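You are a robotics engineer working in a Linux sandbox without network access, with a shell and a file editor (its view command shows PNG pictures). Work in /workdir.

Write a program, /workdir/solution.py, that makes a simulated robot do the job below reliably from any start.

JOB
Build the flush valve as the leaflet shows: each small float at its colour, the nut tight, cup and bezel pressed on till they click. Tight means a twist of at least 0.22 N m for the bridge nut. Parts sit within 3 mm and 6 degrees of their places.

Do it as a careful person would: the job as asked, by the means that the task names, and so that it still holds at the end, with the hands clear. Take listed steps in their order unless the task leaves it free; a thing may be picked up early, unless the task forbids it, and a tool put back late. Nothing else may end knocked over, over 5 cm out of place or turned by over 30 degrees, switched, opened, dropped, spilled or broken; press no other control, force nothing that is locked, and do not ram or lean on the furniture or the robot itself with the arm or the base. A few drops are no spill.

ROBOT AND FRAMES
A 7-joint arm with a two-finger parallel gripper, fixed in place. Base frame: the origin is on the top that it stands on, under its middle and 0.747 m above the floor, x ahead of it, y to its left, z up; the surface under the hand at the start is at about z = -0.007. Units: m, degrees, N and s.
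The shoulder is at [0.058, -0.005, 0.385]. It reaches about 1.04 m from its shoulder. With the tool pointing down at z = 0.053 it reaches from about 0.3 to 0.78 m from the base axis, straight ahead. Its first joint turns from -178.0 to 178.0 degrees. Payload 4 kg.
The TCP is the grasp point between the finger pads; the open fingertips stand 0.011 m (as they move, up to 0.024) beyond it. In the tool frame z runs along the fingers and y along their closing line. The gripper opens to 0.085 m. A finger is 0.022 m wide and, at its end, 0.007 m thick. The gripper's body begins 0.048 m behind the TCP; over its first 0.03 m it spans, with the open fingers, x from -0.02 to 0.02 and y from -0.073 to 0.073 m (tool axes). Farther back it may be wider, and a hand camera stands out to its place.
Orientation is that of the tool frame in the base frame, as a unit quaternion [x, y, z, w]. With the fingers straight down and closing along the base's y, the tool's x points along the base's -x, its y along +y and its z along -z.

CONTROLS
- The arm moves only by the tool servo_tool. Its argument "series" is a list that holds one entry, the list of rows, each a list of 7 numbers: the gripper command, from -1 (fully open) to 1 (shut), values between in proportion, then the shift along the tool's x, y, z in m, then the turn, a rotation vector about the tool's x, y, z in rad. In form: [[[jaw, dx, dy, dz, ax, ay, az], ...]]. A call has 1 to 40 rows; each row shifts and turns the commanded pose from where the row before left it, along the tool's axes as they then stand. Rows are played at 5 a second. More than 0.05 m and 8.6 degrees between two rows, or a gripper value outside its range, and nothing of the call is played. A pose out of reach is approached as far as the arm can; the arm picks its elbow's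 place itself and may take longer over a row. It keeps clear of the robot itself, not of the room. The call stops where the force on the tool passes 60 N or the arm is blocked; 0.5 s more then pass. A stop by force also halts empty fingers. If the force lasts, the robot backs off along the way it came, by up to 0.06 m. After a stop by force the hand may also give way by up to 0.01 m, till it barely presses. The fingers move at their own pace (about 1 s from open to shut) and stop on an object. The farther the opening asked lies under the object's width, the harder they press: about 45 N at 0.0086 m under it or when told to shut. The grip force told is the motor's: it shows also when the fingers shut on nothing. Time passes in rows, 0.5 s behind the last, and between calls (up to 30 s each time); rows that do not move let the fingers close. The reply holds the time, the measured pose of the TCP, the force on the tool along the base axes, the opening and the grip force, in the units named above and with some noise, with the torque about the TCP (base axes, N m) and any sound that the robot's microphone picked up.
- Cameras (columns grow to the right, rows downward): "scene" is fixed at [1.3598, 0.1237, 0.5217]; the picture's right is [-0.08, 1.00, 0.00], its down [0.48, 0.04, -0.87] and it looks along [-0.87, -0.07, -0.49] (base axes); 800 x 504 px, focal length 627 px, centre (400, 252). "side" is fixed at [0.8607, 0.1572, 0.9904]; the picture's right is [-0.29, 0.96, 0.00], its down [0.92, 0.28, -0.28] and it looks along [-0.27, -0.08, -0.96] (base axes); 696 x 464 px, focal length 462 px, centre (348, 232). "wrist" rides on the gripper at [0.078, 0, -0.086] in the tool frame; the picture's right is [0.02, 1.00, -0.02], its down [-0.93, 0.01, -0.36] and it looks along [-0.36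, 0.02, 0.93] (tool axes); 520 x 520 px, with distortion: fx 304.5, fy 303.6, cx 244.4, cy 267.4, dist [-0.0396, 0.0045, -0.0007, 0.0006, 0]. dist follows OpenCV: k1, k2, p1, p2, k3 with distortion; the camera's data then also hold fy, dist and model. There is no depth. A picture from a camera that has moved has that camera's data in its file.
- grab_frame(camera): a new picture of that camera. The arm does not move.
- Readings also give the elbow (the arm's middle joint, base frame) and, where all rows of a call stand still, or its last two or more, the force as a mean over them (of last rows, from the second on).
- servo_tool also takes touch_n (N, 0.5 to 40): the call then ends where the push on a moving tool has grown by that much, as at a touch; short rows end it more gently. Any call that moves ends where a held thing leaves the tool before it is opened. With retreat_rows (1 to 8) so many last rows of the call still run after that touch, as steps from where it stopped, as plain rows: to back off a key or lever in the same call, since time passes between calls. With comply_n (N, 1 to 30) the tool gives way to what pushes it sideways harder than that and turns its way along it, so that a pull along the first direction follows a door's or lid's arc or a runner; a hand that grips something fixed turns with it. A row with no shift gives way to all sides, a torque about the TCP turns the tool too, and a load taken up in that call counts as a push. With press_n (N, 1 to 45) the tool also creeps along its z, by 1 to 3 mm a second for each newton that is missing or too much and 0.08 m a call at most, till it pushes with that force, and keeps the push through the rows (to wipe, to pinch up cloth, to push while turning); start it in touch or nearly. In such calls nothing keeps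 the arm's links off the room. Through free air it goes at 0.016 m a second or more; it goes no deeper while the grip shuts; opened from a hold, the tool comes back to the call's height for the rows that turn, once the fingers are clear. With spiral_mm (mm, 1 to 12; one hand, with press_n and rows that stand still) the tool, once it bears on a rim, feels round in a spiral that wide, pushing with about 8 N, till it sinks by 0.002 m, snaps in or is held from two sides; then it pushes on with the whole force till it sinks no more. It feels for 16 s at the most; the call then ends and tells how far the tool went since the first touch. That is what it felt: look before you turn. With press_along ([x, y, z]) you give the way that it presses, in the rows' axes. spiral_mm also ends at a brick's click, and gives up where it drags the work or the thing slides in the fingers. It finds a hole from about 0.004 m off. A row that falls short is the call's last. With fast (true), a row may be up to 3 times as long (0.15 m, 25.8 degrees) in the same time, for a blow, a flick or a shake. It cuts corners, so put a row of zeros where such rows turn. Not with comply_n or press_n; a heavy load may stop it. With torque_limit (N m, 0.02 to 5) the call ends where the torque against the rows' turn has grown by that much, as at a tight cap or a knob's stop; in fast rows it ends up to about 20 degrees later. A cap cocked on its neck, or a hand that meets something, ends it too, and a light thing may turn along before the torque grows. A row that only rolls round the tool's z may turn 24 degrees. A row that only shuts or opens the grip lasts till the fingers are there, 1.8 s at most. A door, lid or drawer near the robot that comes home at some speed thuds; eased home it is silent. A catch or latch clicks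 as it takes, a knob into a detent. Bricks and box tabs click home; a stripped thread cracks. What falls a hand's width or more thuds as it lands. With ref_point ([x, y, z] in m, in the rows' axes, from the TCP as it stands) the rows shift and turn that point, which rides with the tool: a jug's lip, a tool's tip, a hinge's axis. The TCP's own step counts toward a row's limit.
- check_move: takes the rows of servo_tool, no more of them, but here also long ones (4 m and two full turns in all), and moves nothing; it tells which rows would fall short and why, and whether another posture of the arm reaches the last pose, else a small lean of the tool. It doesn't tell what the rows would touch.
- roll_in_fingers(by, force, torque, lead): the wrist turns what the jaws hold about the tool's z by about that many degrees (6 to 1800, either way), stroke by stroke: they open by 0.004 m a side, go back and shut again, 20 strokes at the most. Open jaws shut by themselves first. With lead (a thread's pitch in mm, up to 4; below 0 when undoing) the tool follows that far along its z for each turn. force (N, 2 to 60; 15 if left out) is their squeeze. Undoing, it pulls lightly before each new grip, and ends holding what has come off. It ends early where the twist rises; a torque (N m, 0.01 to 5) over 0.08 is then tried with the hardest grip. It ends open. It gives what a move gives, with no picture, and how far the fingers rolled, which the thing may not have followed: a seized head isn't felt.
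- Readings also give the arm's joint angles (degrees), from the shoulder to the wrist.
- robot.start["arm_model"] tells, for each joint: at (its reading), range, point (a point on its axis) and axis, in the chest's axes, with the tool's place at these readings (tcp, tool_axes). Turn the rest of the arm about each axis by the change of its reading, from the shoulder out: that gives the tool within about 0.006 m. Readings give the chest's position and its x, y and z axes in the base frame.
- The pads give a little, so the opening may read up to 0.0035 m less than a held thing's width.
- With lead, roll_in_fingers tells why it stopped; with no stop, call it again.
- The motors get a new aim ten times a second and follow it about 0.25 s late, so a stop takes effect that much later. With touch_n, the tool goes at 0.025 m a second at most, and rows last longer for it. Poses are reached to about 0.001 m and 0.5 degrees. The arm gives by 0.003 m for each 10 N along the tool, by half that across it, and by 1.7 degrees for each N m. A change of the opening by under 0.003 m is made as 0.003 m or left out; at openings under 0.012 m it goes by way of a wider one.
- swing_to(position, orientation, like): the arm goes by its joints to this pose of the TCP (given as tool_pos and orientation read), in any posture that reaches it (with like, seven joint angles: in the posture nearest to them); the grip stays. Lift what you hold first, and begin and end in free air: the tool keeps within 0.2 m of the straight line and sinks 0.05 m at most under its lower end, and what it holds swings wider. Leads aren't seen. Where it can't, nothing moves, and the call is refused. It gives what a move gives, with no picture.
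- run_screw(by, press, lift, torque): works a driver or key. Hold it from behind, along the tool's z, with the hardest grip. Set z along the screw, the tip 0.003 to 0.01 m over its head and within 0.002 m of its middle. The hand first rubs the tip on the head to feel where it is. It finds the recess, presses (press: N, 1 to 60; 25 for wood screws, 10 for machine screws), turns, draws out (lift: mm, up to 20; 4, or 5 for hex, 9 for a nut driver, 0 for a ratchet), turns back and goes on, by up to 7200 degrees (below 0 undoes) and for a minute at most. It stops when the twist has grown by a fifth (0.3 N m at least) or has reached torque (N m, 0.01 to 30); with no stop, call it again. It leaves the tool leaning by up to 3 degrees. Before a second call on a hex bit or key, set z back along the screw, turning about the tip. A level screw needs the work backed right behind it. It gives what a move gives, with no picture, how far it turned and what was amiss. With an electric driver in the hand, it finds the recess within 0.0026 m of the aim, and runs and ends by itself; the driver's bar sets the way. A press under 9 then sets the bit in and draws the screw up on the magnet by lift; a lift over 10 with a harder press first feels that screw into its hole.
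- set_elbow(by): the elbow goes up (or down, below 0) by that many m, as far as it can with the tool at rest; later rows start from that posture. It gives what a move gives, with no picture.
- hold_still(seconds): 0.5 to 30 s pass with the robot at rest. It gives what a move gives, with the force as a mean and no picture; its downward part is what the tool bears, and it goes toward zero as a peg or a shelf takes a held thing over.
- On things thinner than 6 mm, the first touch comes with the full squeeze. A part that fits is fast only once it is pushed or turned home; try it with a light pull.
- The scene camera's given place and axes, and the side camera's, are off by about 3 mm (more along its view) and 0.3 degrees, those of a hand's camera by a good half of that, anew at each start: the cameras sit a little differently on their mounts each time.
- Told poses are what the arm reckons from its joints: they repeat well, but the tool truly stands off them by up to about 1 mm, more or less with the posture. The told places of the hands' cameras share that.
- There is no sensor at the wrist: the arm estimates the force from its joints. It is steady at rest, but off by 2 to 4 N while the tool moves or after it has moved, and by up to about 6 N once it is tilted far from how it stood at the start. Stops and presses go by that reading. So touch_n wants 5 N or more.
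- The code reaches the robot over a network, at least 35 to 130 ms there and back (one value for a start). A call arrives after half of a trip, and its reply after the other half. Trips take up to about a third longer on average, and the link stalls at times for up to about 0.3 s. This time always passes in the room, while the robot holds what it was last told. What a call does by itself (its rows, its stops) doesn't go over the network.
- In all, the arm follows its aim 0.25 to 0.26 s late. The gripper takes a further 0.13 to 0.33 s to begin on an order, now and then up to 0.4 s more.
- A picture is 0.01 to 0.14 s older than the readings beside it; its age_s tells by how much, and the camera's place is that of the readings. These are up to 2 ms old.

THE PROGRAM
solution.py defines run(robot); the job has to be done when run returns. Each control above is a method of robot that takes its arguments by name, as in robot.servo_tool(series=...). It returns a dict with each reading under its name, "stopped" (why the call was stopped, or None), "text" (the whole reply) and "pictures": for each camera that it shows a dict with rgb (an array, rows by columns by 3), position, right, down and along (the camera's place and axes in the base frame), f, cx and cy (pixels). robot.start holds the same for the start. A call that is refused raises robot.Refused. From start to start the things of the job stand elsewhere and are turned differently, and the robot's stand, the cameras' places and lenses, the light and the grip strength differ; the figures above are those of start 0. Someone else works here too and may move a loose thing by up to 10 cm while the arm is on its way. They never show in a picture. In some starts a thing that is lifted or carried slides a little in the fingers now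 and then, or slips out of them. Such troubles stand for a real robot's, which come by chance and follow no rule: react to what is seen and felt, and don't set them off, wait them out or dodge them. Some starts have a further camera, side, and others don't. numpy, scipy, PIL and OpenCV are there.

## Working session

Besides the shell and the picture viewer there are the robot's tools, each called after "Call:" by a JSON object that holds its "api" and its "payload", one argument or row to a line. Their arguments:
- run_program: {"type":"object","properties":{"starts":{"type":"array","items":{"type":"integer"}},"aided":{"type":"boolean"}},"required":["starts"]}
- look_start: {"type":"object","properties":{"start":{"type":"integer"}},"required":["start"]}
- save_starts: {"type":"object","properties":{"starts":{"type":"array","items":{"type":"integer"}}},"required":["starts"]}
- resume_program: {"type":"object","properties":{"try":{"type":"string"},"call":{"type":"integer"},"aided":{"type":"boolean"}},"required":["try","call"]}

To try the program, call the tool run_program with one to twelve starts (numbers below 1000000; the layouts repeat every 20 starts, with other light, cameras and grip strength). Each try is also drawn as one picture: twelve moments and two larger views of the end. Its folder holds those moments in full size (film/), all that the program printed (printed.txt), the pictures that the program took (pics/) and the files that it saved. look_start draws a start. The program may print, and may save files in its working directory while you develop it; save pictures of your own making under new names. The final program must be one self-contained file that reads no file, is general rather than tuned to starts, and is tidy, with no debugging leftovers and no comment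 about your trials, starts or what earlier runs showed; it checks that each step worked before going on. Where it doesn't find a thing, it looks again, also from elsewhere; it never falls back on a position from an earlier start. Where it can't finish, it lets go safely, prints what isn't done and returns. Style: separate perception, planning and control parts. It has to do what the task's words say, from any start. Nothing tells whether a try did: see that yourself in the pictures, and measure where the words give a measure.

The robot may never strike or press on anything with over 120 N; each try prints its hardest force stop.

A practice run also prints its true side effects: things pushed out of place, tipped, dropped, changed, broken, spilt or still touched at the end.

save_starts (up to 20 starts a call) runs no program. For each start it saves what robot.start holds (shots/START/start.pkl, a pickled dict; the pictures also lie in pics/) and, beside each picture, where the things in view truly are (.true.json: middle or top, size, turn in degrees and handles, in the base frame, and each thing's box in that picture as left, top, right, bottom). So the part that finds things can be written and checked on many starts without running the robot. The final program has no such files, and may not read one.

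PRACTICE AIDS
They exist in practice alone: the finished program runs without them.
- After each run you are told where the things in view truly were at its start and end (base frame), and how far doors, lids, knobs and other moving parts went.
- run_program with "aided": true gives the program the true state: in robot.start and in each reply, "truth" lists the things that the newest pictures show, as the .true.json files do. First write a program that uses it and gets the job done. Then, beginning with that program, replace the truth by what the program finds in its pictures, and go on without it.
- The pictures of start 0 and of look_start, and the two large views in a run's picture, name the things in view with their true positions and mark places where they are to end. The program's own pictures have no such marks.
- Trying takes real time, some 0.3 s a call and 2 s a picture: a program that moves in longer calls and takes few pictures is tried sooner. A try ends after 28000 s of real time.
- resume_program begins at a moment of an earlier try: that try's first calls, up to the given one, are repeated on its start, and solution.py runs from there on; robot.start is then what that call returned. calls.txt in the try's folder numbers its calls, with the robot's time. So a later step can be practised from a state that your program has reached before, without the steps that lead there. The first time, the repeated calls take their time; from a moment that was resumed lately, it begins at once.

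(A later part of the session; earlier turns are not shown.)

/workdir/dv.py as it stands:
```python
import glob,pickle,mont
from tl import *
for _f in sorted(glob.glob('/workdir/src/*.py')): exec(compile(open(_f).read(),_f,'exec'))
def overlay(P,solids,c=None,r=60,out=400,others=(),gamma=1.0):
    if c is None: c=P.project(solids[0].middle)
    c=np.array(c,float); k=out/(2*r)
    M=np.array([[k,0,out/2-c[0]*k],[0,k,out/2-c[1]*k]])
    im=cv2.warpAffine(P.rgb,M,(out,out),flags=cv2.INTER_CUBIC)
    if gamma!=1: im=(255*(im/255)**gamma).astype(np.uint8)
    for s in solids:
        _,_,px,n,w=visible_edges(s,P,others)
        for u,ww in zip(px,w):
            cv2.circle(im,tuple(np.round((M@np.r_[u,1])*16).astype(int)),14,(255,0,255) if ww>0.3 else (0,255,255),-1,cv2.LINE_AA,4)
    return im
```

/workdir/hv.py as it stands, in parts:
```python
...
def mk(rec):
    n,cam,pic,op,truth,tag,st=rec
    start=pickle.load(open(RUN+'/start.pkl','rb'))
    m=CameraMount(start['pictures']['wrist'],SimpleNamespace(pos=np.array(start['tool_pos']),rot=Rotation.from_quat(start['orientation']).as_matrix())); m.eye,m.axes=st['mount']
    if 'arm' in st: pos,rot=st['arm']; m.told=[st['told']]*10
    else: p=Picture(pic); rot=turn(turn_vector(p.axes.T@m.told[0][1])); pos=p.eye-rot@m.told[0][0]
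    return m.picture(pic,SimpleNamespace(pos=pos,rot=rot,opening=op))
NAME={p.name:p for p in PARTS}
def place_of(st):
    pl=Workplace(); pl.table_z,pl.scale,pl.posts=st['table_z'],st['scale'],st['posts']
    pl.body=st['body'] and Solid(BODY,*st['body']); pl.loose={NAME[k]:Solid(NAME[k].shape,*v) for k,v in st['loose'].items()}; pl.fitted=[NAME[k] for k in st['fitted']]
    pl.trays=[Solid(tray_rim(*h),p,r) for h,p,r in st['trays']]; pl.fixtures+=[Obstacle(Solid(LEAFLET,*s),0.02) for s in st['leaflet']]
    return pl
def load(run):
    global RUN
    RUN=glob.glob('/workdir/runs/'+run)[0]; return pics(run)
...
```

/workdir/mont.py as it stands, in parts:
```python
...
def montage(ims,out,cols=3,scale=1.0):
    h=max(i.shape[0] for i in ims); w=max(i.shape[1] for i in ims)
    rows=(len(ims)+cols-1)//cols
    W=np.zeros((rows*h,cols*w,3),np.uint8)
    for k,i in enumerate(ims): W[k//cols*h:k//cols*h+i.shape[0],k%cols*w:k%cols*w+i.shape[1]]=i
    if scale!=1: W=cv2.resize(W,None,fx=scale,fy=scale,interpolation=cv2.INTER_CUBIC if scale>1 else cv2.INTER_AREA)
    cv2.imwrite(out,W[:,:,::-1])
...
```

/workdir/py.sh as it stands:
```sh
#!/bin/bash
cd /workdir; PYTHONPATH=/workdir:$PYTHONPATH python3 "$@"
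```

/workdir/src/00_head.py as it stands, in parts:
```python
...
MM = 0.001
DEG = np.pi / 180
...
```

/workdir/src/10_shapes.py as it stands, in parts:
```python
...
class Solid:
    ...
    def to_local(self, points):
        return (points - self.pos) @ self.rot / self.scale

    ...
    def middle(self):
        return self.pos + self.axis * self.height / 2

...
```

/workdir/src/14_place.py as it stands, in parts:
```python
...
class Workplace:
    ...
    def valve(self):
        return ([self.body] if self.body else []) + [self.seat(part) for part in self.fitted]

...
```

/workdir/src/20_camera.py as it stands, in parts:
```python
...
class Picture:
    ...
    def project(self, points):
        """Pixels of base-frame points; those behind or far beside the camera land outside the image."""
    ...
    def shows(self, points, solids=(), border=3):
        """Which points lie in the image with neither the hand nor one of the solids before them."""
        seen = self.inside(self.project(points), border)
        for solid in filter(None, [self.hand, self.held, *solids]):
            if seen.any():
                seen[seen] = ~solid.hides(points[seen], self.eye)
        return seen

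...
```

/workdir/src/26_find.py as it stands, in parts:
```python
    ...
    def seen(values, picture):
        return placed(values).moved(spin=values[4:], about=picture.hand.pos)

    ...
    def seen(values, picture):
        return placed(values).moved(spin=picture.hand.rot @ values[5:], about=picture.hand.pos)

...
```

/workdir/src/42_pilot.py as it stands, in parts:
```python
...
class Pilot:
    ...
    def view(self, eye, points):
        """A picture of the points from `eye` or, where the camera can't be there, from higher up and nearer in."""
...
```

Call:
{"api": "run_program", "payload": {
  "starts": [320,321,322,323,324,325],
  "aided": true
}}

```text
start 320: the program ran to its end; ended at 2198 s after 543 calls; force stops 0; side effects: none; picture: runs/046_start320/film.png
truly, at the start (base frame, m): flush valve body middle [0.599, 0.032, 0.074], turned -130.0 degrees; valve seal middle [0.857, -0.123, 0.003], turned 142.0 degrees; valve piston middle [0.277, 0.209, 0.009], turned -69.0 degrees; main float middle [0.789, -0.04, 0.016], turned 149.0 degrees; long float stop middle [0.426, 0.266, 0.019], turned 138.0 degrees; half flush float middle [0.659, -0.186, 0.01], turned -45.0 degrees; short float stop middle [0.721, -0.121, 0.006], turned 167.0 degrees; full flush float middle [0.736, -0.255, 0.01], turned 147.0 degrees; valve bridge middle [0.276, 0.108, 0.001], turned -37.0 degrees; ring button middle [0.413, 0.193, 0.009], turned 120.0 degrees; centre button middle [0.722, -0.16, 0.013], turned -21.0 degrees; bridge nut middle [0.358, 0.118, 0.003], turned -59.0 degrees; button cup middle [0.789, -0.177, 0.011], turned 69.0 degrees; button bezel middle [0.339, 0.291, 0.004], turned -25.0 degrees; flush valve leaflet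 middle [0.408, -0.29, 0.125], turned 145.0 degrees; float tray middle [0.76, -0.167, -0.002], turned 142.0 degrees
truly, at the end (base frame, m): flush valve body middle [0.599, 0.032, 0.074], turned -130.0 degrees; valve seal middle [0.604, 0.085, 0.021], turned 70.0 degrees; valve piston middle [0.277, 0.209, 0.009], turned -69.0 degrees; main float middle [0.789, -0.04, 0.016], turned 149.0 degrees; long float stop middle [0.426, 0.266, 0.019], turned 138.0 degrees; half flush float middle [0.659, -0.186, 0.01], turned -45.0 degrees; short float stop middle [0.721, -0.121, 0.006], turned 167.0 degrees; full flush float middle [0.736, -0.255, 0.01], turned 147.0 degrees; valve bridge middle [0.276, 0.108, 0.001], turned -37.0 degrees; ring button middle [0.413, 0.193, 0.009], turned 120.0 degrees; centre button middle [0.722, -0.16, 0.013], turned -21.0 degrees; bridge nut middle [0.358, 0.118, 0.003], turned -59.0 degrees; button cup middle [0.789, -0.177, 0.011], turned 69.0 degrees; button bezel middle [0.339, 0.291, 0.004], turned -25.0 degrees
HEARD thud 33
DROP valve seal travel from [ 45.  31. 188.] to [45. 32. 29.] tilt 25 37
valve seal: it slipped out of the fingers #36; trying again
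valve seal: it is not on its post #94; trying again
valve seal: it is not on its post #150; trying again
valve seal: it is not on its post #206; trying again
valve seal: it is not on its post #262; trying again
valve seal: it is not on its post #318; trying again
valve seal: it is not on its post #374; trying again
valve seal: it is not on its post #430; trying again
valve seal: it is not on its post #486; trying again
Stopped: it is not on its post #542. Not done: valve seal, valve piston, main float, short float stop, long float stop, full flush float, half flush float, valve bridge, bridge nut, button cup, ring button, centre button, button bezel.

start 321: the program ran to its end; ended at 969 s after 369 calls; force stops 0; side effects: none; picture: runs/046_start321/film.png
truly, at the start (base frame, m): flush valve body middle [0.519, -0.114, 0.077], turned -86.0 degrees; valve seal middle [0.841, -0.283, 0.009], turned 129.0 degrees; valve piston middle [0.754, -0.216, 0.015], turned -155.0 degrees; main float middle [0.344, 0.15, 0.022], turned 180.0 degrees; long float stop middle [0.513, 0.128, 0.024], turned 69.0 degrees; half flush float middle [0.683, -0.377, 0.016], turned 127.0 degrees; short float stop middle [0.693, -0.218, 0.012], turned -29.0 degrees; full flush float middle [0.611, -0.321, 0.016], turned 121.0 degrees; valve bridge middle [0.292, 0.029, 0.007], turned -56.0 degrees; ring button middle [0.445, 0.057, 0.015], turned 107.0 degrees; centre button middle [0.685, -0.269, 0.019], turned -165.0 degrees; bridge nut middle [0.367, 0.064, 0.009], turned -109.0 degrees; button cup middle [0.755, -0.353, 0.017], turned -2.0 degrees; button bezel middle [0.419, 0.208, 0.01], turned -131.0 degrees; flush valve leaflet middle [0.372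, -0.338, 0.131], turned 122.0 degrees; button tray middle [0.383, 0.109, 0.005], turned 121.0 degrees
truly, at the end (base frame, m): flush valve body middle [0.519, -0.114, 0.077], turned -86.0 degrees; valve seal middle [0.518, -0.114, 0.034], turned 20.0 degrees; valve piston middle [0.518, -0.114, 0.053], turned 144.0 degrees; main float middle [0.479, -0.065, 0.03], turned 139.0 degrees; long float stop middle [0.513, 0.128, 0.024], turned 69.0 degrees; half flush float middle [0.683, -0.377, 0.016], turned 127.0 degrees; short float stop middle [0.693, -0.218, 0.012], turned -29.0 degrees; full flush float middle [0.611, -0.321, 0.016], turned 121.0 degrees; valve bridge middle [0.292, 0.029, 0.007], turned -56.0 degrees; ring button middle [0.445, 0.057, 0.015], turned 107.0 degrees; centre button middle [0.685, -0.269, 0.019], turned -165.0 degrees; bridge nut middle [0.367, 0.064, 0.009], turned -109.0 degrees; button cup middle [0.755, -0.353, 0.017], turned -2.0 degrees; button bezel middle [0.419, 0.208, 0.01], turned -131.0 degrees; flush valve leaflet middle [0.372, -0.338, 0.131], turned 122.0 degrees
HEARD thud 36
DROP valve seal move1 from [ 10.  68. 189.] to [13. 70. 14.] tilt 22 40
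valve seal: it slipped out of the fingers #39; trying again
DROP valve piston move3 from [ -1.  -1. 190.] to [-0.  1. 58.] tilt 0 100
HEARD thud 122
DROP main float move2 from [ 55.  43. 190.] to [56. 39. 33.] tilt 0 126
main float: it slipped out of the fingers #125; trying again
main float: it is not on its post #183; trying again
main float: it is not on its post #239; trying again
RESCUE 3 275
main float: the fingers did not close on it #289; trying again
RESCUE 3 289
main float: the fingers did not close on it #303; trying again
RESCUE 3 303
main float: the fingers did not close on it #318; trying again
RESCUE 3 318
main float: the fingers did not close on it #330; trying again
RESCUE 3 330
main float: the fingers did not close on it #342; trying again
RESCUE 3 342
main float: the fingers did not close on it #357; trying again
RESCUE 3 357
Stopped: the fingers did not close on it #368. Not done: main float, short float stop, long float stop, full flush float, half flush float, valve bridge, bridge nut, button cup, ring button, centre button, button bezel.

start 322: the program ran to its end; ended at 2171 s after 543 calls; force stops 0; side effects: none; picture: runs/046_start322/film.png
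truly, at the start (base frame, m): flush valve body middle [0.524, 0.109, 0.086], turned 11.0 degrees; valve seal middle [0.815, -0.041, 0.009], turned 149.0 degrees; valve piston middle [0.742, 0.0, 0.016], turned -156.0 degrees; main float middle [0.765, -0.102, 0.023], turned -89.0 degrees; long float stop middle [0.713, -0.089, 0.026], turned -81.0 degrees; half flush float middle [0.654, -0.146, 0.017], turned -52.0 degrees; short float stop middle [0.656, -0.032, 0.013], turned 159.0 degrees; full flush float middle [0.713, -0.16, 0.017], turned 150.0 degrees; valve bridge middle [0.286, 0.228, 0.007], turned -51.0 degrees; ring button middle [0.435, 0.237, 0.016], turned -131.0 degrees; centre button middle [0.463, 0.292, 0.02], turned 100.0 degrees; bridge nut middle [0.362, 0.221, 0.01], turned 12.0 degrees; button cup middle [0.312, 0.303, 0.018], turned 137.0 degrees; button bezel middle [0.404, 0.356, 0.01], turned 4.0 degrees; button tray middle [0.366, 0.275, 0.004], turned 134.0 degrees
truly, at the end (base frame, m): flush valve body middle [0.524, 0.109, 0.086], turned 11.0 degrees; valve seal middle [0.735, 0.021, 0.027], turned 140.0 degrees; valve piston middle [0.742, 0.0, 0.016], turned -156.0 degrees; main float middle [0.765, -0.102, 0.023], turned -89.0 degrees; long float stop middle [0.713, -0.089, 0.026], turned -81.0 degrees; half flush float middle [0.654, -0.146, 0.017], turned -52.0 degrees; short float stop middle [0.656, -0.032, 0.013], turned 159.0 degrees; full flush float middle [0.713, -0.16, 0.017], turned 150.0 degrees; valve bridge middle [0.286, 0.228, 0.007], turned -51.0 degrees; ring button middle [0.435, 0.237, 0.016], turned -131.0 degrees; centre button middle [0.463, 0.292, 0.02], turned 100.0 degrees; bridge nut middle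 [0.362, 0.221, 0.01], turned 12.0 degrees; button cup middle [0.312, 0.303, 0.018], turned 137.0 degrees; button bezel middle [0.404, 0.356, 0.01], turned 4.0 degrees; flush valve leaflet middle [0.325, -0.126, 0.131], turned 140.0 degrees
HEARD thud 33
DROP valve seal travel from [ 180. -129.  166.] to [ 182. -123.   27.] tilt 54 37
valve seal: it slipped out of the fingers #36; trying again
valve seal: it is not on its post #94; trying again
valve seal: it is not on its post #150; trying again
valve seal: it is not on its post #206; trying again
valve seal: it is not on its post #262; trying again
valve seal: it is not on its post #318; trying again
valve seal: it is not on its post #374; trying again
valve seal: it is not on its post #430; trying again
valve seal: it is not on its post #486; trying again
Stopped: it is not on its post #542. Not done: valve seal, valve piston, main float, short float stop, long float stop, full flush float, half flush float, valve bridge, bridge nut, button cup, ring button, centre button, button bezel.

start 323: the program ran to its end; ended at 900 s after 361 calls; force stops 0; side effects: none; picture: runs/046_start323/film.png
truly, at the start (base frame, m): flush valve body middle [0.4, 0.458, 0.085], turned 97.0 degrees; valve seal middle [0.645, 0.591, 0.01], turned -176.0 degrees; valve piston middle [0.567, 0.573, 0.016], turned 63.0 degrees; main float middle [0.669, 0.493, 0.023], turned -37.0 degrees; long float stop middle [0.076, 0.566, 0.026], turned -124.0 degrees; half flush float middle [0.576, 0.398, 0.017], turned -72.0 degrees; short float stop middle [0.519, 0.481, 0.013], turned -49.0 degrees; full flush float middle [0.65, 0.427, 0.017], turned 122.0 degrees; valve bridge middle [0.128, 0.37,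 0.008], turned -159.0 degrees; ring button middle [0.099, 0.514, 0.016], turned 45.0 degrees; centre button middle [0.58, 0.465, 0.02], turned 178.0 degrees; bridge nut middle [0.133, 0.456, 0.01], turned -18.0 degrees; button cup middle [0.066, 0.409, 0.018], turned -89.0 degrees; button bezel middle [0.011, 0.485, 0.011], turned 155.0 degrees; flush valve leaflet middle [0.4, 0.159, 0.132], turned 177.0 degrees; button tray middle [0.079, 0.449, 0.005], turned -155.0 degrees
truly, at the end (base frame, m): flush valve body middle [0.4, 0.458, 0.085], turned 97.0 degrees; valve seal middle [0.399, 0.458, 0.038], turned -107.0 degrees; valve piston middle [0.4, 0.458, 0.058], turned -136.0 degrees; main float middle [0.399, 0.458, 0.092], turned -10.0 degrees; long float stop middle [0.543, 0.265, 0.007], turned -65.0 degrees; half flush float middle [0.576, 0.398, 0.017], turned -72.0 degrees; short float stop middle [0.394, 0.508, 0.042], turned 80.0 degrees; full flush float middle [0.65, 0.427, 0.017], turned 122.0 degrees; valve bridge middle [0.128, 0.37, 0.008], turned -159.0 degrees; ring button middle [0.099, 0.514, 0.016], turned 45.0 degrees; centre button middle [0.58, 0.465, 0.02], turned 178.0 degrees; bridge nut middle [0.133, 0.456, 0.01], turned -18.0 degrees; button cup middle [0.066, 0.409, 0.018], turned -89.0 degrees; button bezel middle [0.011, 0.485, 0.011], turned 155.0 degrees; flush valve leaflet middle [0.4, 0.159, 0.132], turned 177.0 degrees
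truly, parts that move: clothes peg jaw turns from 0 (shut) to 21 (open) degrees: -0 at the start, -0 to -0 on the way, -0 at the end
DROP valve seal move3 from [  1.   0. 186.] to [  0.   1. 120.] tilt 17 43
valve seal: it is stuck on its post #76; trying again
PUSH 95
HEARD thud 111
DROP valve piston move2 from [-49. -39. 187.] to [-44. -68.  24.] tilt 27 115
valve piston: it slipped out of the fingers #114; trying again
DROP main float travel from [-26.   7. 186.] to [-158.  350.   26.] tilt 90 168
main float: it slipped out of the fingers #167; trying again
RESCUE 0 242
short float stop: there is no room for the hand #242; trying again
RESCUE 0 246
short float stop: there is no room for the hand #246; trying again
RESCUE 0 252
short float stop: there is no room for the hand #252; trying again
RESCUE 0 256
short float stop: there is no room for the hand #256; trying again
DROP short float stop move3 from [ 50.  -0. 187.] to [50. -0. 42.] tilt 0 286
HEARD thud 310
DROP long float stop move3 from [-50.  -1. 188.] to [-204. -117.    8.] tilt 90 314
long float stop: it is not on its post #324; trying again
RESCUE 0 328
long float stop: there is no room for the hand #328; trying again
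RESCUE 0 332
long float stop: there is no room for the hand #332; trying again
RESCUE 0 336
long float stop: there is no room for the hand #336; trying again
RESCUE 0 340
long float stop: there is no room for the hand #340; trying again
RESCUE 0 344
long float stop: there is no room for the hand #344; trying again
RESCUE 0 348
long float stop: there is no room for the hand #348; trying again
RESCUE 0 352
long float stop: there is no room for the hand #352; trying again
RESCUE 0 356
long float stop: there is no room for the hand #356; trying again
RESCUE 0 360
Stopped: there is no room for the hand #360. Not done: long float stop, full flush float, half flush float, valve bridge, bridge nut, button cup, ring button, centre button, button bezel.

start 324: the program ran to its end; ended at 1995 s after 947 calls; force stops 0; side effects: none; picture: runs/046_start324/film.png
truly, at the start (base frame, m): flush valve body middle [0.504, 0.08, 0.08], turned 78.0 degrees; valve seal middle [0.794, -0.049, 0.009], turned 147.0 degrees; valve piston middle [0.726, 0.013, 0.015], turned 174.0 degrees; main float middle [0.262, 0.245, 0.022], turned 121.0 degrees; long float stop middle [0.664, -0.098, 0.025], turned -112.0 degrees; half flush float middle [0.596, -0.147, 0.016], turned 36.0 degrees; short float stop middle [0.66, -0.023, 0.012], turned 111.0 degrees; full flush float middle [0.667, -0.198, 0.016], turned -73.0 degrees; valve bridge middle [0.254, 0.172, 0.007], turned -44.0 degrees; ring button middle [0.372, 0.257, 0.015], turned -176.0 degrees; centre button middle [0.383, 0.309, 0.019], turned 26.0 degrees; bridge nut middle [0.311, 0.209, 0.009], turned 92.0 degrees; button cup middle [0.747, -0.102, 0.017], turned 23.0 degrees; button bezel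 middle [0.322, 0.32, 0.01], turned -130.0 degrees; flush valve leaflet middle [0.343, -0.183, 0.131], turned 145.0 degrees; float tray middle [0.704, -0.099, 0.004], turned 147.0 degrees
truly, at the end (base frame, m): flush valve body middle [0.505, 0.08, 0.08], turned 77.0 degrees; valve seal middle [0.504, 0.08, 0.036], turned -65.0 degrees; valve piston middle [0.504, 0.081, 0.055], turned -87.0 degrees; main float middle [0.505, 0.081, 0.087], turned 12.0 degrees; long float stop middle [0.494, 0.033, 0.052], turned -67.0 degrees; half flush float middle [0.494, 0.033, 0.088], turned -41.0 degrees; short float stop middle [0.515, 0.128, 0.039], turned -6.0 degrees; full flush float middle [0.516, 0.128, 0.063], turned 53.0 degrees; valve bridge middle [0.504, 0.081, 0.122], turned 77.0 degrees; ring button middle [0.505, 0.08, 0.179], turned 24.0 degrees; centre button middle [0.506, 0.08, 0.183], turned 14.0 degrees; bridge nut middle [0.505, 0.08, 0.133], turned -101.0 degrees; button cup middle [0.505, 0.08, 0.166], turned -149.0 degrees; button bezel middle [0.505, 0.08, 0.176], turned -58.0 degrees; flush valve leaflet middle [0.343, -0.183, 0.131], turned 145.0 degrees; float tray middle [0.704, -0.099, 0.004], turned 147.0 degrees
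HEARD thud 36
DROP valve seal move2 from [-60. -25. 188.] to [-83. -59.  18.] tilt 148 40
valve seal: it slipped out of the fingers #39; trying again
valve seal: it has to be taken another way #62; trying again
LETGO valve seal 91
valve seal: it is stuck on its post #118; trying again
valve seal: it is stuck on its post #140; trying again
valve seal: it is stuck on its post #162; trying again
valve seal: it is stuck on its post #184; trying again
PUSH 203
HEARD thud 216
DROP valve piston travel from [ -31. -121.  176.] to [-54. -79.  20.] tilt 158 220
valve piston: it slipped out of the fingers #219; trying again
valve piston: it has to be taken another way #242; trying again
HEARD thud 291
DROP main float move1 from [-52.  41. 188.] to [-56.  83.  27.] tilt 19 295
main float: it slipped out of the fingers #294; trying again
HEARD thud 345
DROP short float stop move2 from [ 74.  61. 188.] to [  5. 155.   8.] tilt 90 349
short float stop: it slipped out of the fingers #348; trying again
DROP long float stop move3 from [-50.   0. 190.] to [-49.   0.  55.] tilt 0 409
HEARD thud 428
DROP full flush float travel from [-142. -187.  174.] to [ 67. -80.  15.] tilt 90 432
full flush float: it slipped out of the fingers #431; trying again
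HEARD thud 508
DROP half flush float travel from [-186. -112.  173.] to [-142. -153.   18.] tilt 180 512
half flush float: it slipped out of the fingers #511; trying again
DROP valve bridge move3 from [  0.   0. 189.] to [  0.   0. 126.] tilt 0 573
HEARD thud 596
DROP bridge nut move2 from [-59. -27. 188.] to [ -81. -108.    7.] tilt 0 600
bridge nut: it slipped out of the fingers #599; trying again
HEARD thud 665
DROP button cup move2 from [-60. -26. 188.] to [ -67. -171.   25.] tilt 19 669
button cup: it slipped out of the fingers #668; trying again
DROP ring button move3 from [ -0.  -0. 205.] to [  0.  -0. 185.] tilt 0 744
HEARD thud 763
DROP centre button travel from [230. 157. 261.] to [123. -74.   9.] tilt 90 767
centre button: it slipped out of the fingers #766; trying again
SWING 819
DROP button bezel move3 from [  1.   0. 227.] to [ -1.  -3. 190.] tilt 20 830
button bezel: it is stuck on its post #855; trying again
button bezel: it is not on its post #877; trying again
The flush valve is built.

start 325: the program ran to its end; ended at 690 s after 250 calls; force stops 0; side effects: none; picture: runs/046_start325/film.png
truly, at the start (base frame, m): flush valve body middle [0.564, -0.108, 0.072], turned -13.0 degrees; valve seal middle [0.84, -0.308, 0.004], turned 126.0 degrees; valve piston middle [0.771, -0.351, 0.01], turned 150.0 degrees; main float middle [0.349, 0.103, 0.017], turned 162.0 degrees; long float stop middle [0.505, 0.161, 0.02], turned 27.0 degrees; half flush float middle [0.635, -0.321, 0.011], turned 170.0 degrees; short float stop middle [0.715, -0.275, 0.008], turned 147.0 degrees; full flush float middle [0.708, -0.405, 0.011], turned -144.0 degrees; valve bridge middle [0.312, 0.041, 0.003], turned 135.0 degrees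; ring button middle [0.457, 0.114, 0.01], turned -51.0 degrees; centre button middle [0.675, -0.321, 0.014], turned 39.0 degrees; bridge nut middle [0.433, 0.026, 0.005], turned 174.0 degrees; button cup middle [0.762, -0.226, 0.012], turned -49.0 degrees; button bezel middle [0.399, 0.198, 0.005], turned 110.0 degrees; button tray middle [0.396, 0.108, 0.0], turned 138.0 degrees
truly, at the end (base frame, m): flush valve body middle [0.564, -0.108, 0.072], turned -13.0 degrees; valve seal middle [0.564, -0.108, 0.03], turned -75.0 degrees; valve piston middle [0.504, -0.134, 0.02], turned 180.0 degrees; main float middle [0.349, 0.103, 0.017], turned 162.0 degrees; long float stop middle [0.505, 0.161, 0.02], turned 27.0 degrees; half flush float middle [0.635, -0.321, 0.011], turned 170.0 degrees; short float stop middle [0.715, -0.275, 0.008], turned 147.0 degrees; full flush float middle [0.708, -0.405, 0.011], turned -144.0 degrees; valve bridge middle [0.312, 0.041, 0.003], turned 135.0 degrees; ring button middle [0.457, 0.114, 0.01], turned -51.0 degrees; centre button middle [0.675, -0.321, 0.014], turned 39.0 degrees; bridge nut middle [0.433, 0.026, 0.005], turned 174.0 degrees; button cup middle [0.762, -0.226, 0.012], turned -49.0 degrees; button bezel middle [0.399, 0.198, 0.005], turned 110.0 degrees; flush valve leaflet middle [0.309, -0.221, 0.127], turned 132.0 degrees
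HEARD thud 34
DROP valve seal move1 from [ 69.   7. 189.] to [174.  19.   6.] tilt 0 38
valve seal: it slipped out of the fingers #37; trying again
HEARD thud 91
DROP valve piston move2 from [ 55.  44. 189.] to [56. 41. 27.] tilt 0 95
valve piston: it slipped out of the fingers #94; trying again
RESCUE 0 120
valve piston: there is no room for the hand #120; trying again
RESCUE 6 132
valve piston: it is no longer where it was #135; trying again
RESCUE 6 148
valve piston: the fingers did not close on it #160; trying again
RESCUE 6 160
valve piston: the fingers did not close on it #173; trying again
RESCUE 6 173
valve piston: the fingers did not close on it #186; trying again
RESCUE 6 186
valve piston: the fingers did not close on it #202; trying again
RESCUE 6 202
valve piston: the fingers did not close on it #218; trying again
RESCUE 6 218
valve piston: the fingers did not close on it #234; trying again
RESCUE 6 234
Stopped: the fingers did not close on it #249. Not done: valve piston, main float, short float stop, long float stop, full flush float, half flush float, valve bridge, bridge nut, button cup, ring button, centre button, button bezel.
```

```bash
cd /workdir && cat src/20_* src/22_* src/25_*; cat pv.py; ./py.sh -c "
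from hv import *
R=load('046_start320'); print(R[37][4]['valve seal']); print([(k,R[k][5][:8]) for k in R if 30<k<100])"
```

```text
# ======================================================================================================
# Perception
# ======================================================================================================

class Picture:
    """One image with the camera that took it; `axes` holds right, down and along as rows."""

    def __init__(self, data):
        self.rgb = np.asarray(data["rgb"], np.uint8)
        self.eye = np.array(data["position"], float)
        self.axes = np.array([data["right"], data["down"], data["along"]], float)
        self.focal = np.array([data["f"], data.get("fy", data["f"])], float)
        self.centre = np.array([data["cx"], data["cy"]], float) - PIXEL_SHIFT
        self.lens = np.array(data.get("dist", np.zeros(5)), float)
        self.size = np.array(self.rgb.shape[1::-1])
        self.hand = self.held = None
        self.smooth = cv2.GaussianBlur(self.rgb.astype(np.float32), (0, 0), 0.7)

    def project(self, points):
        """Pixels of base-frame points; those behind or far beside the camera land outside the image."""
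        local = (points - self.eye) @ self.axes.T
        depth = np.maximum(local[..., 2], 1e-4)
        x, y = local[..., 0] / depth, local[..., 1] / depth
        k1, k2, p1, p2, k3 = self.lens
        xc, yc = np.clip(x, -2, 2), np.clip(y, -2, 2)
        r2 = np.minimum(x * x + y * y, 2.2)
        gain = 1 + r2 * (k1 + r2 * (k2 + r2 * k3))
        u = x * gain + 2 * p1 * xc * yc + p2 * (r2 + 2 * xc * xc)
        v = y * gain + 2 * p2 * xc * yc + p1 * (r2 + 2 * yc * yc)
        return np.clip(np.stack([u, v], -1), -20, 20) * self.focal + self.centre

    def rays(self, pixels):
        """Base-frame directions of the lines of sight through pixels."""
        matrix = np.array([[self.focal[0], 0, self.centre[0]], [0, self.focal[1], self.centre[1]], [0, 0, 1]])
        flat = cv2.undistortPoints(np.asarray(pixels, float).reshape(-1, 1, 2), matrix, self.lens)[:, 0]
        return np.c_[flat, np.ones(len(flat))] @ self.axes

    def inside(self, pixels, border=3):
        return ((pixels >= border) & (pixels <= self.size - 1 - border)).all(-1)

    def shows(self, points, solids=(), border=3):
        """Which points lie in the image with neither the hand nor one of the solids before them."""
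        seen = self.inside(self.project(points), border)
        for solid in filter(None, [self.hand, self.held, *solids]):
            if seen.any():
                seen[seen] = ~solid.hides(points[seen], self.eye)
        return seen

    @cached_property
    def clear(self):
        """An image that is 1 where neither the hand nor the picture's border is near, and 0 elsewhere."""
        pixels = np.stack(np.meshgrid(*(np.arange(1.5, size, 4) for size in self.size)), -1)
        seen = self.shows(self.eye + 0.5 * self.rays(pixels)).reshape(pixels.shape[:2])
        return cv2.erode(cv2.resize(seen.astype(np.float32), tuple(self.size)), np.ones((5, 5)))

    def colours(self, pixels):
        return sample(self.smooth, pixels)

    def contrast(self, pixels, normals):
        """Size of the colour step across each pixel along its normal, with the step along the edge taken off."""
        across = self.colours(pixels + normals) - self.colours(pixels - normals)
        tangents = normals[..., ::-1] * (1, -1)
        along = self.colours(pixels + tangents) - self.colours(pixels - tangents)
        return np.maximum(np.linalg.norm(across, axis=-1) - 1.5 * np.linalg.norm(along, axis=-1), 0)


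def sample(image, pixels):
    """Bilinear lookup for any array of pixels."""
    flat = np.asarray(pixels, np.float32).reshape(-1, 2)
    grid = np.zeros((len(flat) // 1024 + 1, 1024, 2), np.float32)
    grid.reshape(-1, 2)[:len(flat)] = flat
    values = cv2.remap(image, grid, None, cv2.INTER_LINEAR, borderMode=cv2.BORDER_REPLICATE)
    return values.reshape(-1, *image.shape[2:])[:len(flat)].reshape(*np.shape(pixels)[:-1], *image.shape[2:])


def image_edges(solid, picture, local, tangents):
    """Pixels of a solid's edge points, the edges' normals there and how many pixels a metre of edge covers."""
    pixels = picture.project(solid.to_base(local))
    along = (picture.project(solid.to_base(local + tangents * 1e-4)) - pixels) / 1e-4
    return pixels, unit(along[:, ::-1] * (1, -1)), np.linalg.norm(along, axis=1)


def visible_edges(solid, picture, others=()):
    """The solid's edge points that the picture shows, with their tangents, pixels, normals and weights.

    Points that lie so near another edge that the two blur into one get little weight.
    """
    local, tangents, numbers = solid.shape.outline(solid.to_local(picture.eye))
    seen = picture.shows(solid.to_base(local), others)
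    local, tangents, numbers = local[seen], tangents[seen], numbers[seen]
    pixels, normals, stretch = image_edges(solid, picture, local, tangents)
    weights = np.ones(len(local))
    if len(local) > 1:
        weights = np.clip(stretch / np.percentile(stretch, 75), 0, 1)
        pairs = cKDTree(pixels).query_pairs(5.0, output_type="ndarray")
        a, b = np.r_[pairs, pairs[:, ::-1]].T
        gap = np.abs(((pixels[a] - pixels[b]) * normals[a]).sum(1))
        crowded = (numbers[a] != numbers[b]) & (np.abs((normals[a] * normals[b]).sum(1)) > 0.9)
        weights[np.unique(a[crowded & (gap > 0.6) & (gap < 2.6)])] *= 0.25
    return local, tangents, pixels, normals, weights


def find_edges(picture, pixels, normals, reach):
    """Offset along each normal to the best nearby colour step, and how clear that step is (0 to 1)."""
    steps = np.arange(-reach - 0.5, reach + 0.6, 0.5)
    spots = pixels[:, None] + steps[:, None] * normals[:, None]
    normal, tangent = normals[:, None], (normals[:, ::-1] * (1, -1))[:, None]
    change = sum(picture.colours(spots + k * tangent + 0.75 * normal)
                 - picture.colours(spots + k * tangent - 0.75 * normal) for k in (-1, 0, 1))
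    size = np.linalg.norm(change, axis=-1) / 3
    left, middle, right = size[:, :-2], size[:, 1:-1], size[:, 2:]
    merit = np.sqrt(middle) * ((middle >= left) & (middle > right)) * np.exp(-0.5 * (steps[1:-1] / reach) ** 2)
    rows, best = np.arange(len(pixels)), merit.argmax(1)
    left, middle, right = left[rows, best], middle[rows, best], right[rows, best]
    offset = steps[1:-1][best] + np.clip(0.25 * (right - left) / np.maximum(2 * middle - left - right, 1e-6), -0.3, 0.3)
    return offset, np.clip((middle - 4) / 14, 0, 1) * (merit[rows, best] > 0)


@dataclass
class Fit:
    """`support` is the share of the visible outline that lies on an edge, `shown` how much outline was visible."""
    values: np.ndarray
    support: float
    shown: float


def fit_edges(place, spread, pictures, others=(), reaches=(4, 3, 2, 1.5)):
    """Fits place(values, picture) -> Solid to the pictures' edges, from zeros with the given prior spread."""
    spread = np.asarray(spread, float)
    values, identity = np.zeros(len(spread)), np.eye(len(spread))
    for reach in reaches:
        found = []
        for picture in pictures:
            local, _, pixels, normals, weights = visible_edges(place(values * spread, picture), picture, others)
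            if len(local) > 5:
                nudged = [place((values + 0.01 * row) * spread, picture).to_base(local) for row in identity]
                slopes = np.stack([((picture.project(each) - pixels) * normals).sum(1) / 0.01 for each in nudged], 1)
                found.append((slopes, weights, *find_edges(picture, pixels, normals, reach)))
        if not found:
            return Fit(values * spread, 0.0, 0.0)
        slopes, weights, offsets, clearness = (np.concatenate(column) for column in zip(*found))
        step = np.zeros(len(spread))
        for softness in reach * np.array([1.0, 0.6, 0.4, 0.3, 0.3]):
            trust = weights * clearness / (1 + ((offsets - slopes @ step) / softness) ** 2) ** 2
            normal = slopes.T @ (slopes * trust[:, None]) + identity
            step = np.linalg.solve(normal, slopes.T @ (trust * offsets) - values)
        values = values + step
    on_edge = (np.abs(offsets - slopes @ step) < 0.9) * np.minimum(3 * clearness, 1)
    return Fit(values * spread, float(weights @ on_edge / weights.sum()), float(weights.sum()))


def edge_scores(solid, picture, shifts, others=()):
    """How well the solid's outline lies on the picture's edges (0 to 1) for each of many small shifts."""
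    local, _, _, normals, weights = visible_edges(solid, picture, others)
    if len(local) < 10:
        return np.zeros(len(shifts))
    keep = slice(None, None, 1 + len(local) // 200)
    pixels = picture.project(solid.to_base(local[keep]) + np.asarray(shifts)[:, None])
    contrast = picture.contrast(pixels, normals[keep]) * picture.inside(pixels)
    return contrast / (contrast + 15) @ weights[keep] / weights[keep].sum()


def grid(reach, step, first=(1, 0, 0), second=(0, 1, 0)):
    """Shifts that fill a disc in the plane of two directions."""
    ticks = np.arange(-int(reach / step), int(reach / step) + 1) * step
    a, b = (g.ravel() for g in np.meshgrid(ticks, ticks))
    keep = np.hypot(a, b) <= reach + 1e-9
    return np.outer(a[keep], first) + np.outer(b[keep], second)


class TopView:
    """Pictures laid onto a level plane, as a map of the directions of the edges in it."""

    def __init__(self, pictures, area, z, cell):
        low, high = area
        self.z, self.cell = z, cell
        xs, ys = np.arange(low[0], high[0], cell), np.arange(low[1], high[1], cell)
        self.points = np.stack(np.meshgrid(xs, ys, z), -1)[:, :, 0]
        edges = count = 0
        for picture in pictures:
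            pixels = picture.project(self.points)
            seen, rgb = (sample(picture.clear, pixels) > 0.9)[..., None], picture.colours(pixels)
            gx, gy = cv2.Sobel(rgb, -1, 1, 0) / 4, cv2.Sobel(rgb, -1, 0, 1) / 4
            # The doubled angle makes an edge count the same whichever side is the brighter.
            doubled = np.stack([(gx * gx - gy * gy).sum(-1), 2 * (gx * gy).sum(-1)], -1)
            power = np.linalg.norm(doubled, axis=-1, keepdims=True)
            grain = 8 * np.median(power[seen]) + 10 if seen.any() else 1
            edges, count = edges + seen * doubled / (power + grain), count + seen
        self.edges = np.float32(edges / np.maximum(count, 1))

    def cell_of(self, point):
        return np.round((point - self.points[0, 0])[1::-1] / self.cell).astype(int)

    def match(self, points, tangents):
        """For each cell, how well an outline put there lies along the edges (up to 1)."""
        cells = np.round(points[:, :2] / self.cell).astype(int)
        reach, (tx, ty) = np.abs(cells).max(0), tangents[:, :2].T
        kernel = np.zeros((2 * reach[1] + 1, 2 * reach[0] + 1, 2), np.float32)
        np.add.at(kernel, tuple((cells + reach).T[::-1]), np.c_[ty * ty - tx * tx, -2 * tx * ty] / (tx @ tx + ty @ ty))
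        return sum(cv2.filter2D(self.edges[..., k], -1, kernel[..., k], borderType=cv2.BORDER_CONSTANT) for k in (0, 1))

    def peaks(self, scores, count, apart):
        """The best cells of a stack of score maps: for each its point, its layer and its score."""
        best, layers = np.max(scores, 0), np.argmax(scores, 0)
        found = []
        for _ in range(count):
            row, column = np.unravel_index(best.argmax(), best.shape)
            found.append((self.points[row, column], layers[row, column], float(best[row, column])))
            cv2.circle(best, (int(column), int(row)), int(apart / self.cell), -1.0, -1)
        return found

    def search(self, solid, yaws, count):
        """Likely places of a solid, which stands over the origin, by its edges at the height of the plane."""
        local, tangents, _ = solid.shape.outline(solid.to_local(100 * UP))
        points, tangents = solid.to_base(local), tangents @ solid.rot.T
        level = np.abs(points[:, 2] - self.z) < (1.5 * MM if abs(solid.axis[2]) > 0.9 else solid.radius)
        scores = [self.match(points[level] @ turn(-UP * yaw), tangents[level] @ turn(-UP * yaw)) for yaw in yaws]
        return [(solid.moved(point * FLAT, UP * yaws[layer], np.zeros(3)), score)
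                for point, layer, score in self.peaks(scores, count, solid.radius)]


def around(point, reach):
    return point - reach, point + reach


def segments(ends, step):
    """Points along straight segments, with their tangents."""
    runs = [np.linspace(a, b, int(np.linalg.norm(b - a) / step)) for a, b in ends]
    return np.vstack(runs), np.vstack([np.tile(unit(run[-1] - run[0]), (len(run), 1)) for run in runs])
import sys,pickle,glob,cv2,numpy as np,mont
def pics(run):
    out={}
    with open(glob.glob(f'/workdir/runs/{run}')[0]+'/pics.pkl','rb') as f:
        while True:
            try: r=pickle.load(f); out[r[0]]=r
            except EOFError: return out
if __name__=='__main__':
    # pv.py run cols scale n|tag ...
    P=pics(sys.argv[1]); ims=[]
    for a in sys.argv[4:]:
        for n in ([int(a)] if a.isdigit() else [k for k in P if a in P[k][5]]):
            i=np.ascontiguousarray(P[n][2]['rgb']).copy(); cv2.putText(i,f'{n} {P[n][5]}',(4,16),0,0.6,(255,255,0),2); ims.append(i)
    mont.montage(ims,'v/a.png',int(sys.argv[2]),float(sys.argv[3]))
{'name': 'valve seal', 'centre': [0.604, 0.085, 0.021], 'size': [0.054, 0.054, 0.013], 'yaw': 70.0, 'tilt': 25, 'foot_top_z': [0.006, 0.036]}
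[(31, 'pick val'), (35, 'put valv'), (37, 'put valv'), (40, 'search v'), (42, 'search v'), (44, 'search v'), (46, 'search v'), (48, 'search v'), (50, 'search v'), (52, 'search v'), (54, 'search v'), (56, 'search v'), (58, 'search v'), (60, 'search v'), (62, 'search v'), (64, 'search v'), (66, 'search v'), (68, 'search v'), (70, 'search v'), (72, 'search v'), (74, 'search v'), (76, 'search v'), (78, 'search v'), (80, 'search v'), (82, 'search v'), (84, 'search v'), (86, 'search v'), (88, 'view_pos'), (90, 'view_pos'), (92, 'view_pos'), (94, 'view_pos'), (96, 'search v'), (98, 'search v')]
```

```bash
cd /workdir && ./py.sh - <<'EOF'
from hv import *
ims=[]
for run,ks,name in (('046_start320',(40,42),'valve seal'),('046_start322',(40,42),'valve seal'),('046_start321',(129,131),'main float'),('046_start325',(98,100),'valve piston'),('046_start323',(326,328),'long float stop'),('046_start323',(244,246),'short float stop')):
    R=load(run)
    for k in ks:
        k=min(R,key=lambda j:abs(j-k)); P=mk(R[k]); c=P.project(np.array(R[k][4][name]['centre']))
        im=overlay(P,[],c=c,r=110,out=330); cv2.putText(im,'%s %d'%(run[-3:],k),(4,16),0,0.6,(255,255,0),2); ims.append(im)
mont.montage(ims,'v/a.png',4,1)
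EOF
```

```text
(no output)
```

View /workdir/v/a.png

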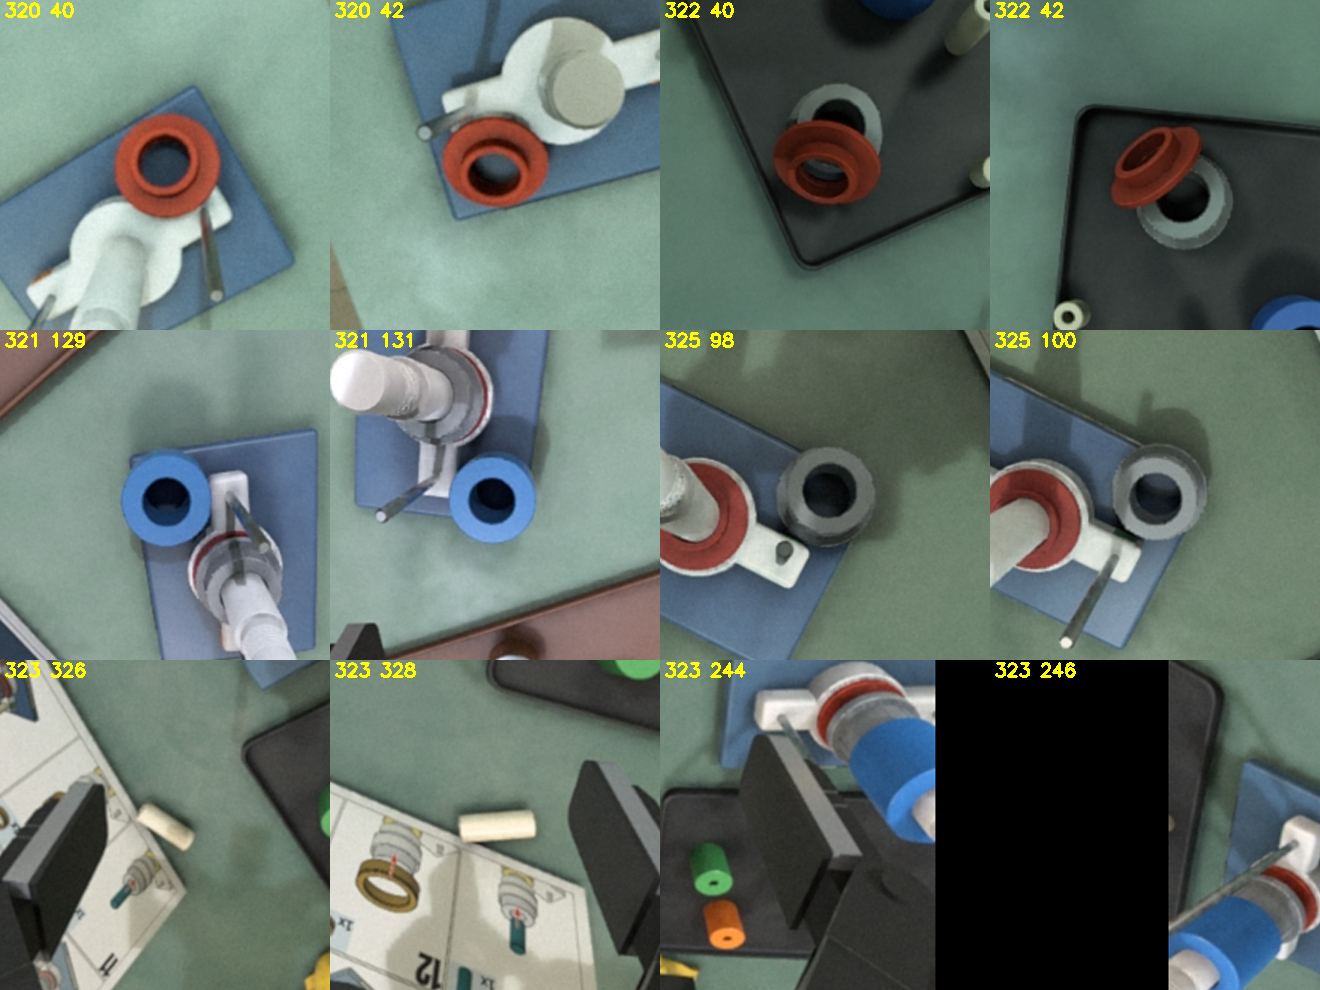

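```bash
cd /workdir && grep -n "parts seen" runs/046_start323/log.txt | cut -c1-260 | sed -n 1,40p; ./py.sh - <<'EOF'
from hv import *
R=load('046_start323')
for k in (160,171,173,176,180,241,244,246,250,254,258,262):
    k=min(R,key=lambda j:abs(j-k)); pl=place_of(R[k][6]); s=pl.loose.get(NAME['short float stop'])
    print(k,R[k][5], s and (s.middle.round(3),round(s.lean/DEG), (pl.body.to_local(s.middle)/MM).round()))
EOF
```

```text
29:parts seen 6 known 6 missing ['valve seal', 'valve piston', 'main float', 'short float stop', 'full flush float', 'half flush float', 'centre button'] []
36:parts seen 7 known 13 missing [] []
43:parts seen 2 known 13 missing [] []
46:parts seen 1 known 13 missing [] []
163:parts seen 2 known 12 missing [] []
166:parts seen 1 known 12 missing [] []
194:parts seen 5 known 12 missing [] []
199:parts seen 4 known 12 missing [] []
203:parts seen 4 known 12 missing [] []
251:parts seen 2 known 11 missing [] []
254:parts seen 1 known 11 missing [] []
276:parts seen 4 known 10 missing ['main float'] []
283:parts seen 4 known 10 missing ['main float'] []
290:parts seen 4 known 10 missing ['main float'] []
297:parts seen 6 known 10 missing ['main float'] []
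304:parts seen 6 known 10 missing ['main float'] []
311:parts seen 4 known 10 missing ['main float'] []
318:parts seen 9 known 10 missing ['main float'] []
325:parts seen 9 known 10 missing ['main float'] []
332:parts seen 4 known 10 missing ['main float'] []
339:parts seen 8 known 11 missing [] [('short float stop', 'TRUE d[249.5 254.9   4.6] tilt 0')]
344:parts seen 1 known 11 missing [] []
347:parts seen 1 known 11 missing [] []
401:parts seen 5 known 10 missing [] [('short float stop', 'TRUE d[396.  310.5   6.2] tilt 0')]
413:parts seen 7 known 10 missing [] [('button cup', 'TRUE d[-4.9  2.6  0.4] tilt 0'), ('short float stop', 'TRUE d[252.3 230.6  -1.9] tilt 0')]
423:parts seen 5 known 10 missing [] [('short float stop', 'TRUE d[209.6 419.9   1.1] tilt 0')]
433:parts seen 0 known 9 missing ['short float stop'] []
440:parts seen 4 known 10 missing [] []
445:parts seen 4 known 10 missing [] []
448:parts seen 2 known 10 missing [] []
488:parts seen 2 known 9 missing [] []
491:parts seen 1 known 9 missing [] []
541:parts seen 3 known 9 missing [] []
551:parts seen 3 known 9 missing [] []
561:parts seen 3 known 9 missing [] []
571:parts seen 3 known 9 missing [] []
581:parts seen 3 known 9 missing [] []
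591:parts seen 3 known 9 missing [] []
601:parts seen 3 known 9 missing [] []
611:parts seen 3 known 9 missing [] []
160 close_on main float (array([0.519, 0.481, 0.012]), 0, array([   9., -118.,   14.]))
171 search main float (array([0.519, 0.481, 0.012]), 0, array([   9., -118.,   14.]))
173 search main float (array([0.519, 0.481, 0.012]), 0, array([   9., -118.,   14.]))
175 search main float (array([0.52 , 0.481, 0.013]), 0, array([   9., -120.,   14.]))
179 search main float (array([0.52 , 0.481, 0.013]), 0, array([   9., -120.,   14.]))
240 withdraw main float (array([0.27 , 0.226, 0.008]), 0, array([-210.,  153.,   10.]))
244 search short float stop None
246 search short float stop None
249 search short float stop None
254 search short float stop None
258 search short float stop None
262 search short float stop None
```

```bash
cd /workdir && cat > fd.py <<'EOF'
"""Collects pairs of search pictures in which the missing part is in view."""
from hv import *
import hv
def collect(pats):
    out=[]
    for run in sorted(sum([glob.glob('/workdir/runs/'+p) for p in pats],[])):
        try: R=load(run.split('/')[-1])
        except Exception as e: continue
        ks=[k for k in R if R[k][5].startswith('search') and R[k][1]=='wrist' and len(R[k])>6 and 'arm' in R[k][6]]; seen={}
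        for a,b in zip(ks[::2],ks[1::2]):
            name=R[a][5][7:]; t=R[b][4].get(name)
            if not t or b-a>6: continue
            P=[mk(R[a]),mk(R[b])]; c=np.array(t['centre']); pl=place_of(R[a][6]); spot=(P[0].eye+P[1].eye)/2
            vis=all(p.shows(c[None],pl.valve(),15)[0] for p in P) and np.abs(c-spot)[:2].max()<0.7*spot[2]
            key=(name,tuple(c.round(2)),vis); seen[key]=seen.get(key,0)+1
            if seen[key]<=(2 if vis else 1):
                for p in P: del p.smooth
                out.append((run[-12:]+' %d'%a,name,P,R[a][6],t,vis))
    return out
def cases():
    C=pickle.load(open('/tmp/fallen.pkl','rb'))
    for c in C:
        for p in c[2]: p.smooth=cv2.GaussianBlur(p.rgb.astype(np.float32),(0,0),0.7)
    return C
if __name__=='__main__':
    C=collect(sys.argv[1:]); pickle.dump(C,open('/tmp/fallen.pkl','wb'))
    print(len(C),sum(c[5] for c in C))
    for c in C:
        if c[5]: print(c[0],c[1],c[4]['tilt'],'h %.2f'%c[2][0].eye[2],end=' | ')
EOF
./py.sh fd.py '03[5-9]*' '04*'; df -h /workdir | tail -1
```

```text
74 61
/035_start53 35 valve seal 0 h 0.29 | /035_start53 52 valve seal 0 h 0.29 | /035_start53 86 button bezel 180 h 0.29 | /035_start53 108 button bezel 0 h 0.29 | /035_start53 142 button cup 0 h 0.29 | /035_start53 177 valve piston 180 h 0.29 | /035_start53 200 valve piston 0 h 0.29 | /035_start54 608 button bezel 180 h 0.29 | /035_start54 629 button bezel 0 h 0.29 | /035_start54 663 button cup 0 h 0.29 | /035_start54 696 valve piston 104 h 0.29 | /035_start54 700 valve piston 104 h 0.29 | /035_start55 42 valve seal 180 h 0.29 | /035_start55 63 valve seal 9 h 0.29 | /035_start55 97 button bezel 164 h 0.29 | /035_start55 119 button bezel 5 h 0.29 | /035_start56 37 valve seal 0 h 0.29 | /035_start56 73 button bezel 170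 h 0.29 | /035_start56 94 button bezel 0 h 0.29 | /035_start56 132 button cup 0 h 0.29 | /035_start56 148 button cup 77 h 0.29 | /035_start56 158 button cup 77 h 0.29 | /035_start56 210 valve piston 131 h 0.29 | /035_start56 219 valve piston 131 h 0.29 | /035_start56 346 valve piston 134 h 0.29 | /035_start56 367 valve piston 135 h 0.29 | /036_start61 529 button bezel 0 h 0.29 | /036_start61 539 button bezel 0 h 0.29 | /036_start62 464 button bezel 0 h 0.29 | /036_start65 290 bridge nut 0 h 0.29 | /039_start67 556 button bezel 0 h 0.29 | /039_start70 39 valve seal 0 h 0.29 | /042_start57 232 ring button 0 h 0.29 | 045_start206 390 ring button 0 h 0.29 | 045_start311 384 ring button 0 h 0.29 | 046_start320 40 valve seal 25 h 0.29 | 046_start320 56 valve seal 25 h 0.29 | 046_start321 43 valve seal 22 h 0.29 | 046_start321 129 main float 0 h 0.29 | 046_start321 133 main float 0 h 0.29 | 046_start322 40 valve seal 54 h 0.29 | 046_start322 44 valve seal 54 h 0.29 | 046_start323 118 valve piston 27 h 0.29 | 046_start323 183 main float 90 h 0.29 | 046_start323 207 main float 90 h 0.45 | 046_start323 262 short float stop 0 h 0.29 | 046_start323 326 long float stop 90 h 0.29 | 046_start323 330 long float stop 90 h 0.29 | 046_start324 43 valve seal 148 h 0.29 | 046_start324 65 valve seal 0 h 0.29 | 046_start324 223 valve piston 158 h 0.29 | 046_start324 245 valve piston 0 h 0.29 | 046_start324 298 main float 19 h 0.29 | 046_start324 352 short float stop 90 h 0.29 | 046_start324 443 full flush float 90 h 0.29 | 046_start324 515 half flush float 180 h 0.29 | 046_start324 603 bridge nut 0 h 0.29 | 046_start324 672 button cup 19 h 0.29 | 046_start325 41 valve seal 0 h 0.29 | 046_start325 98 valve piston 0 h 0.29 | 046_start325 102 valve piston 0 h 0.29 | /dev/vda        252G   14G   68G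  17% /
```

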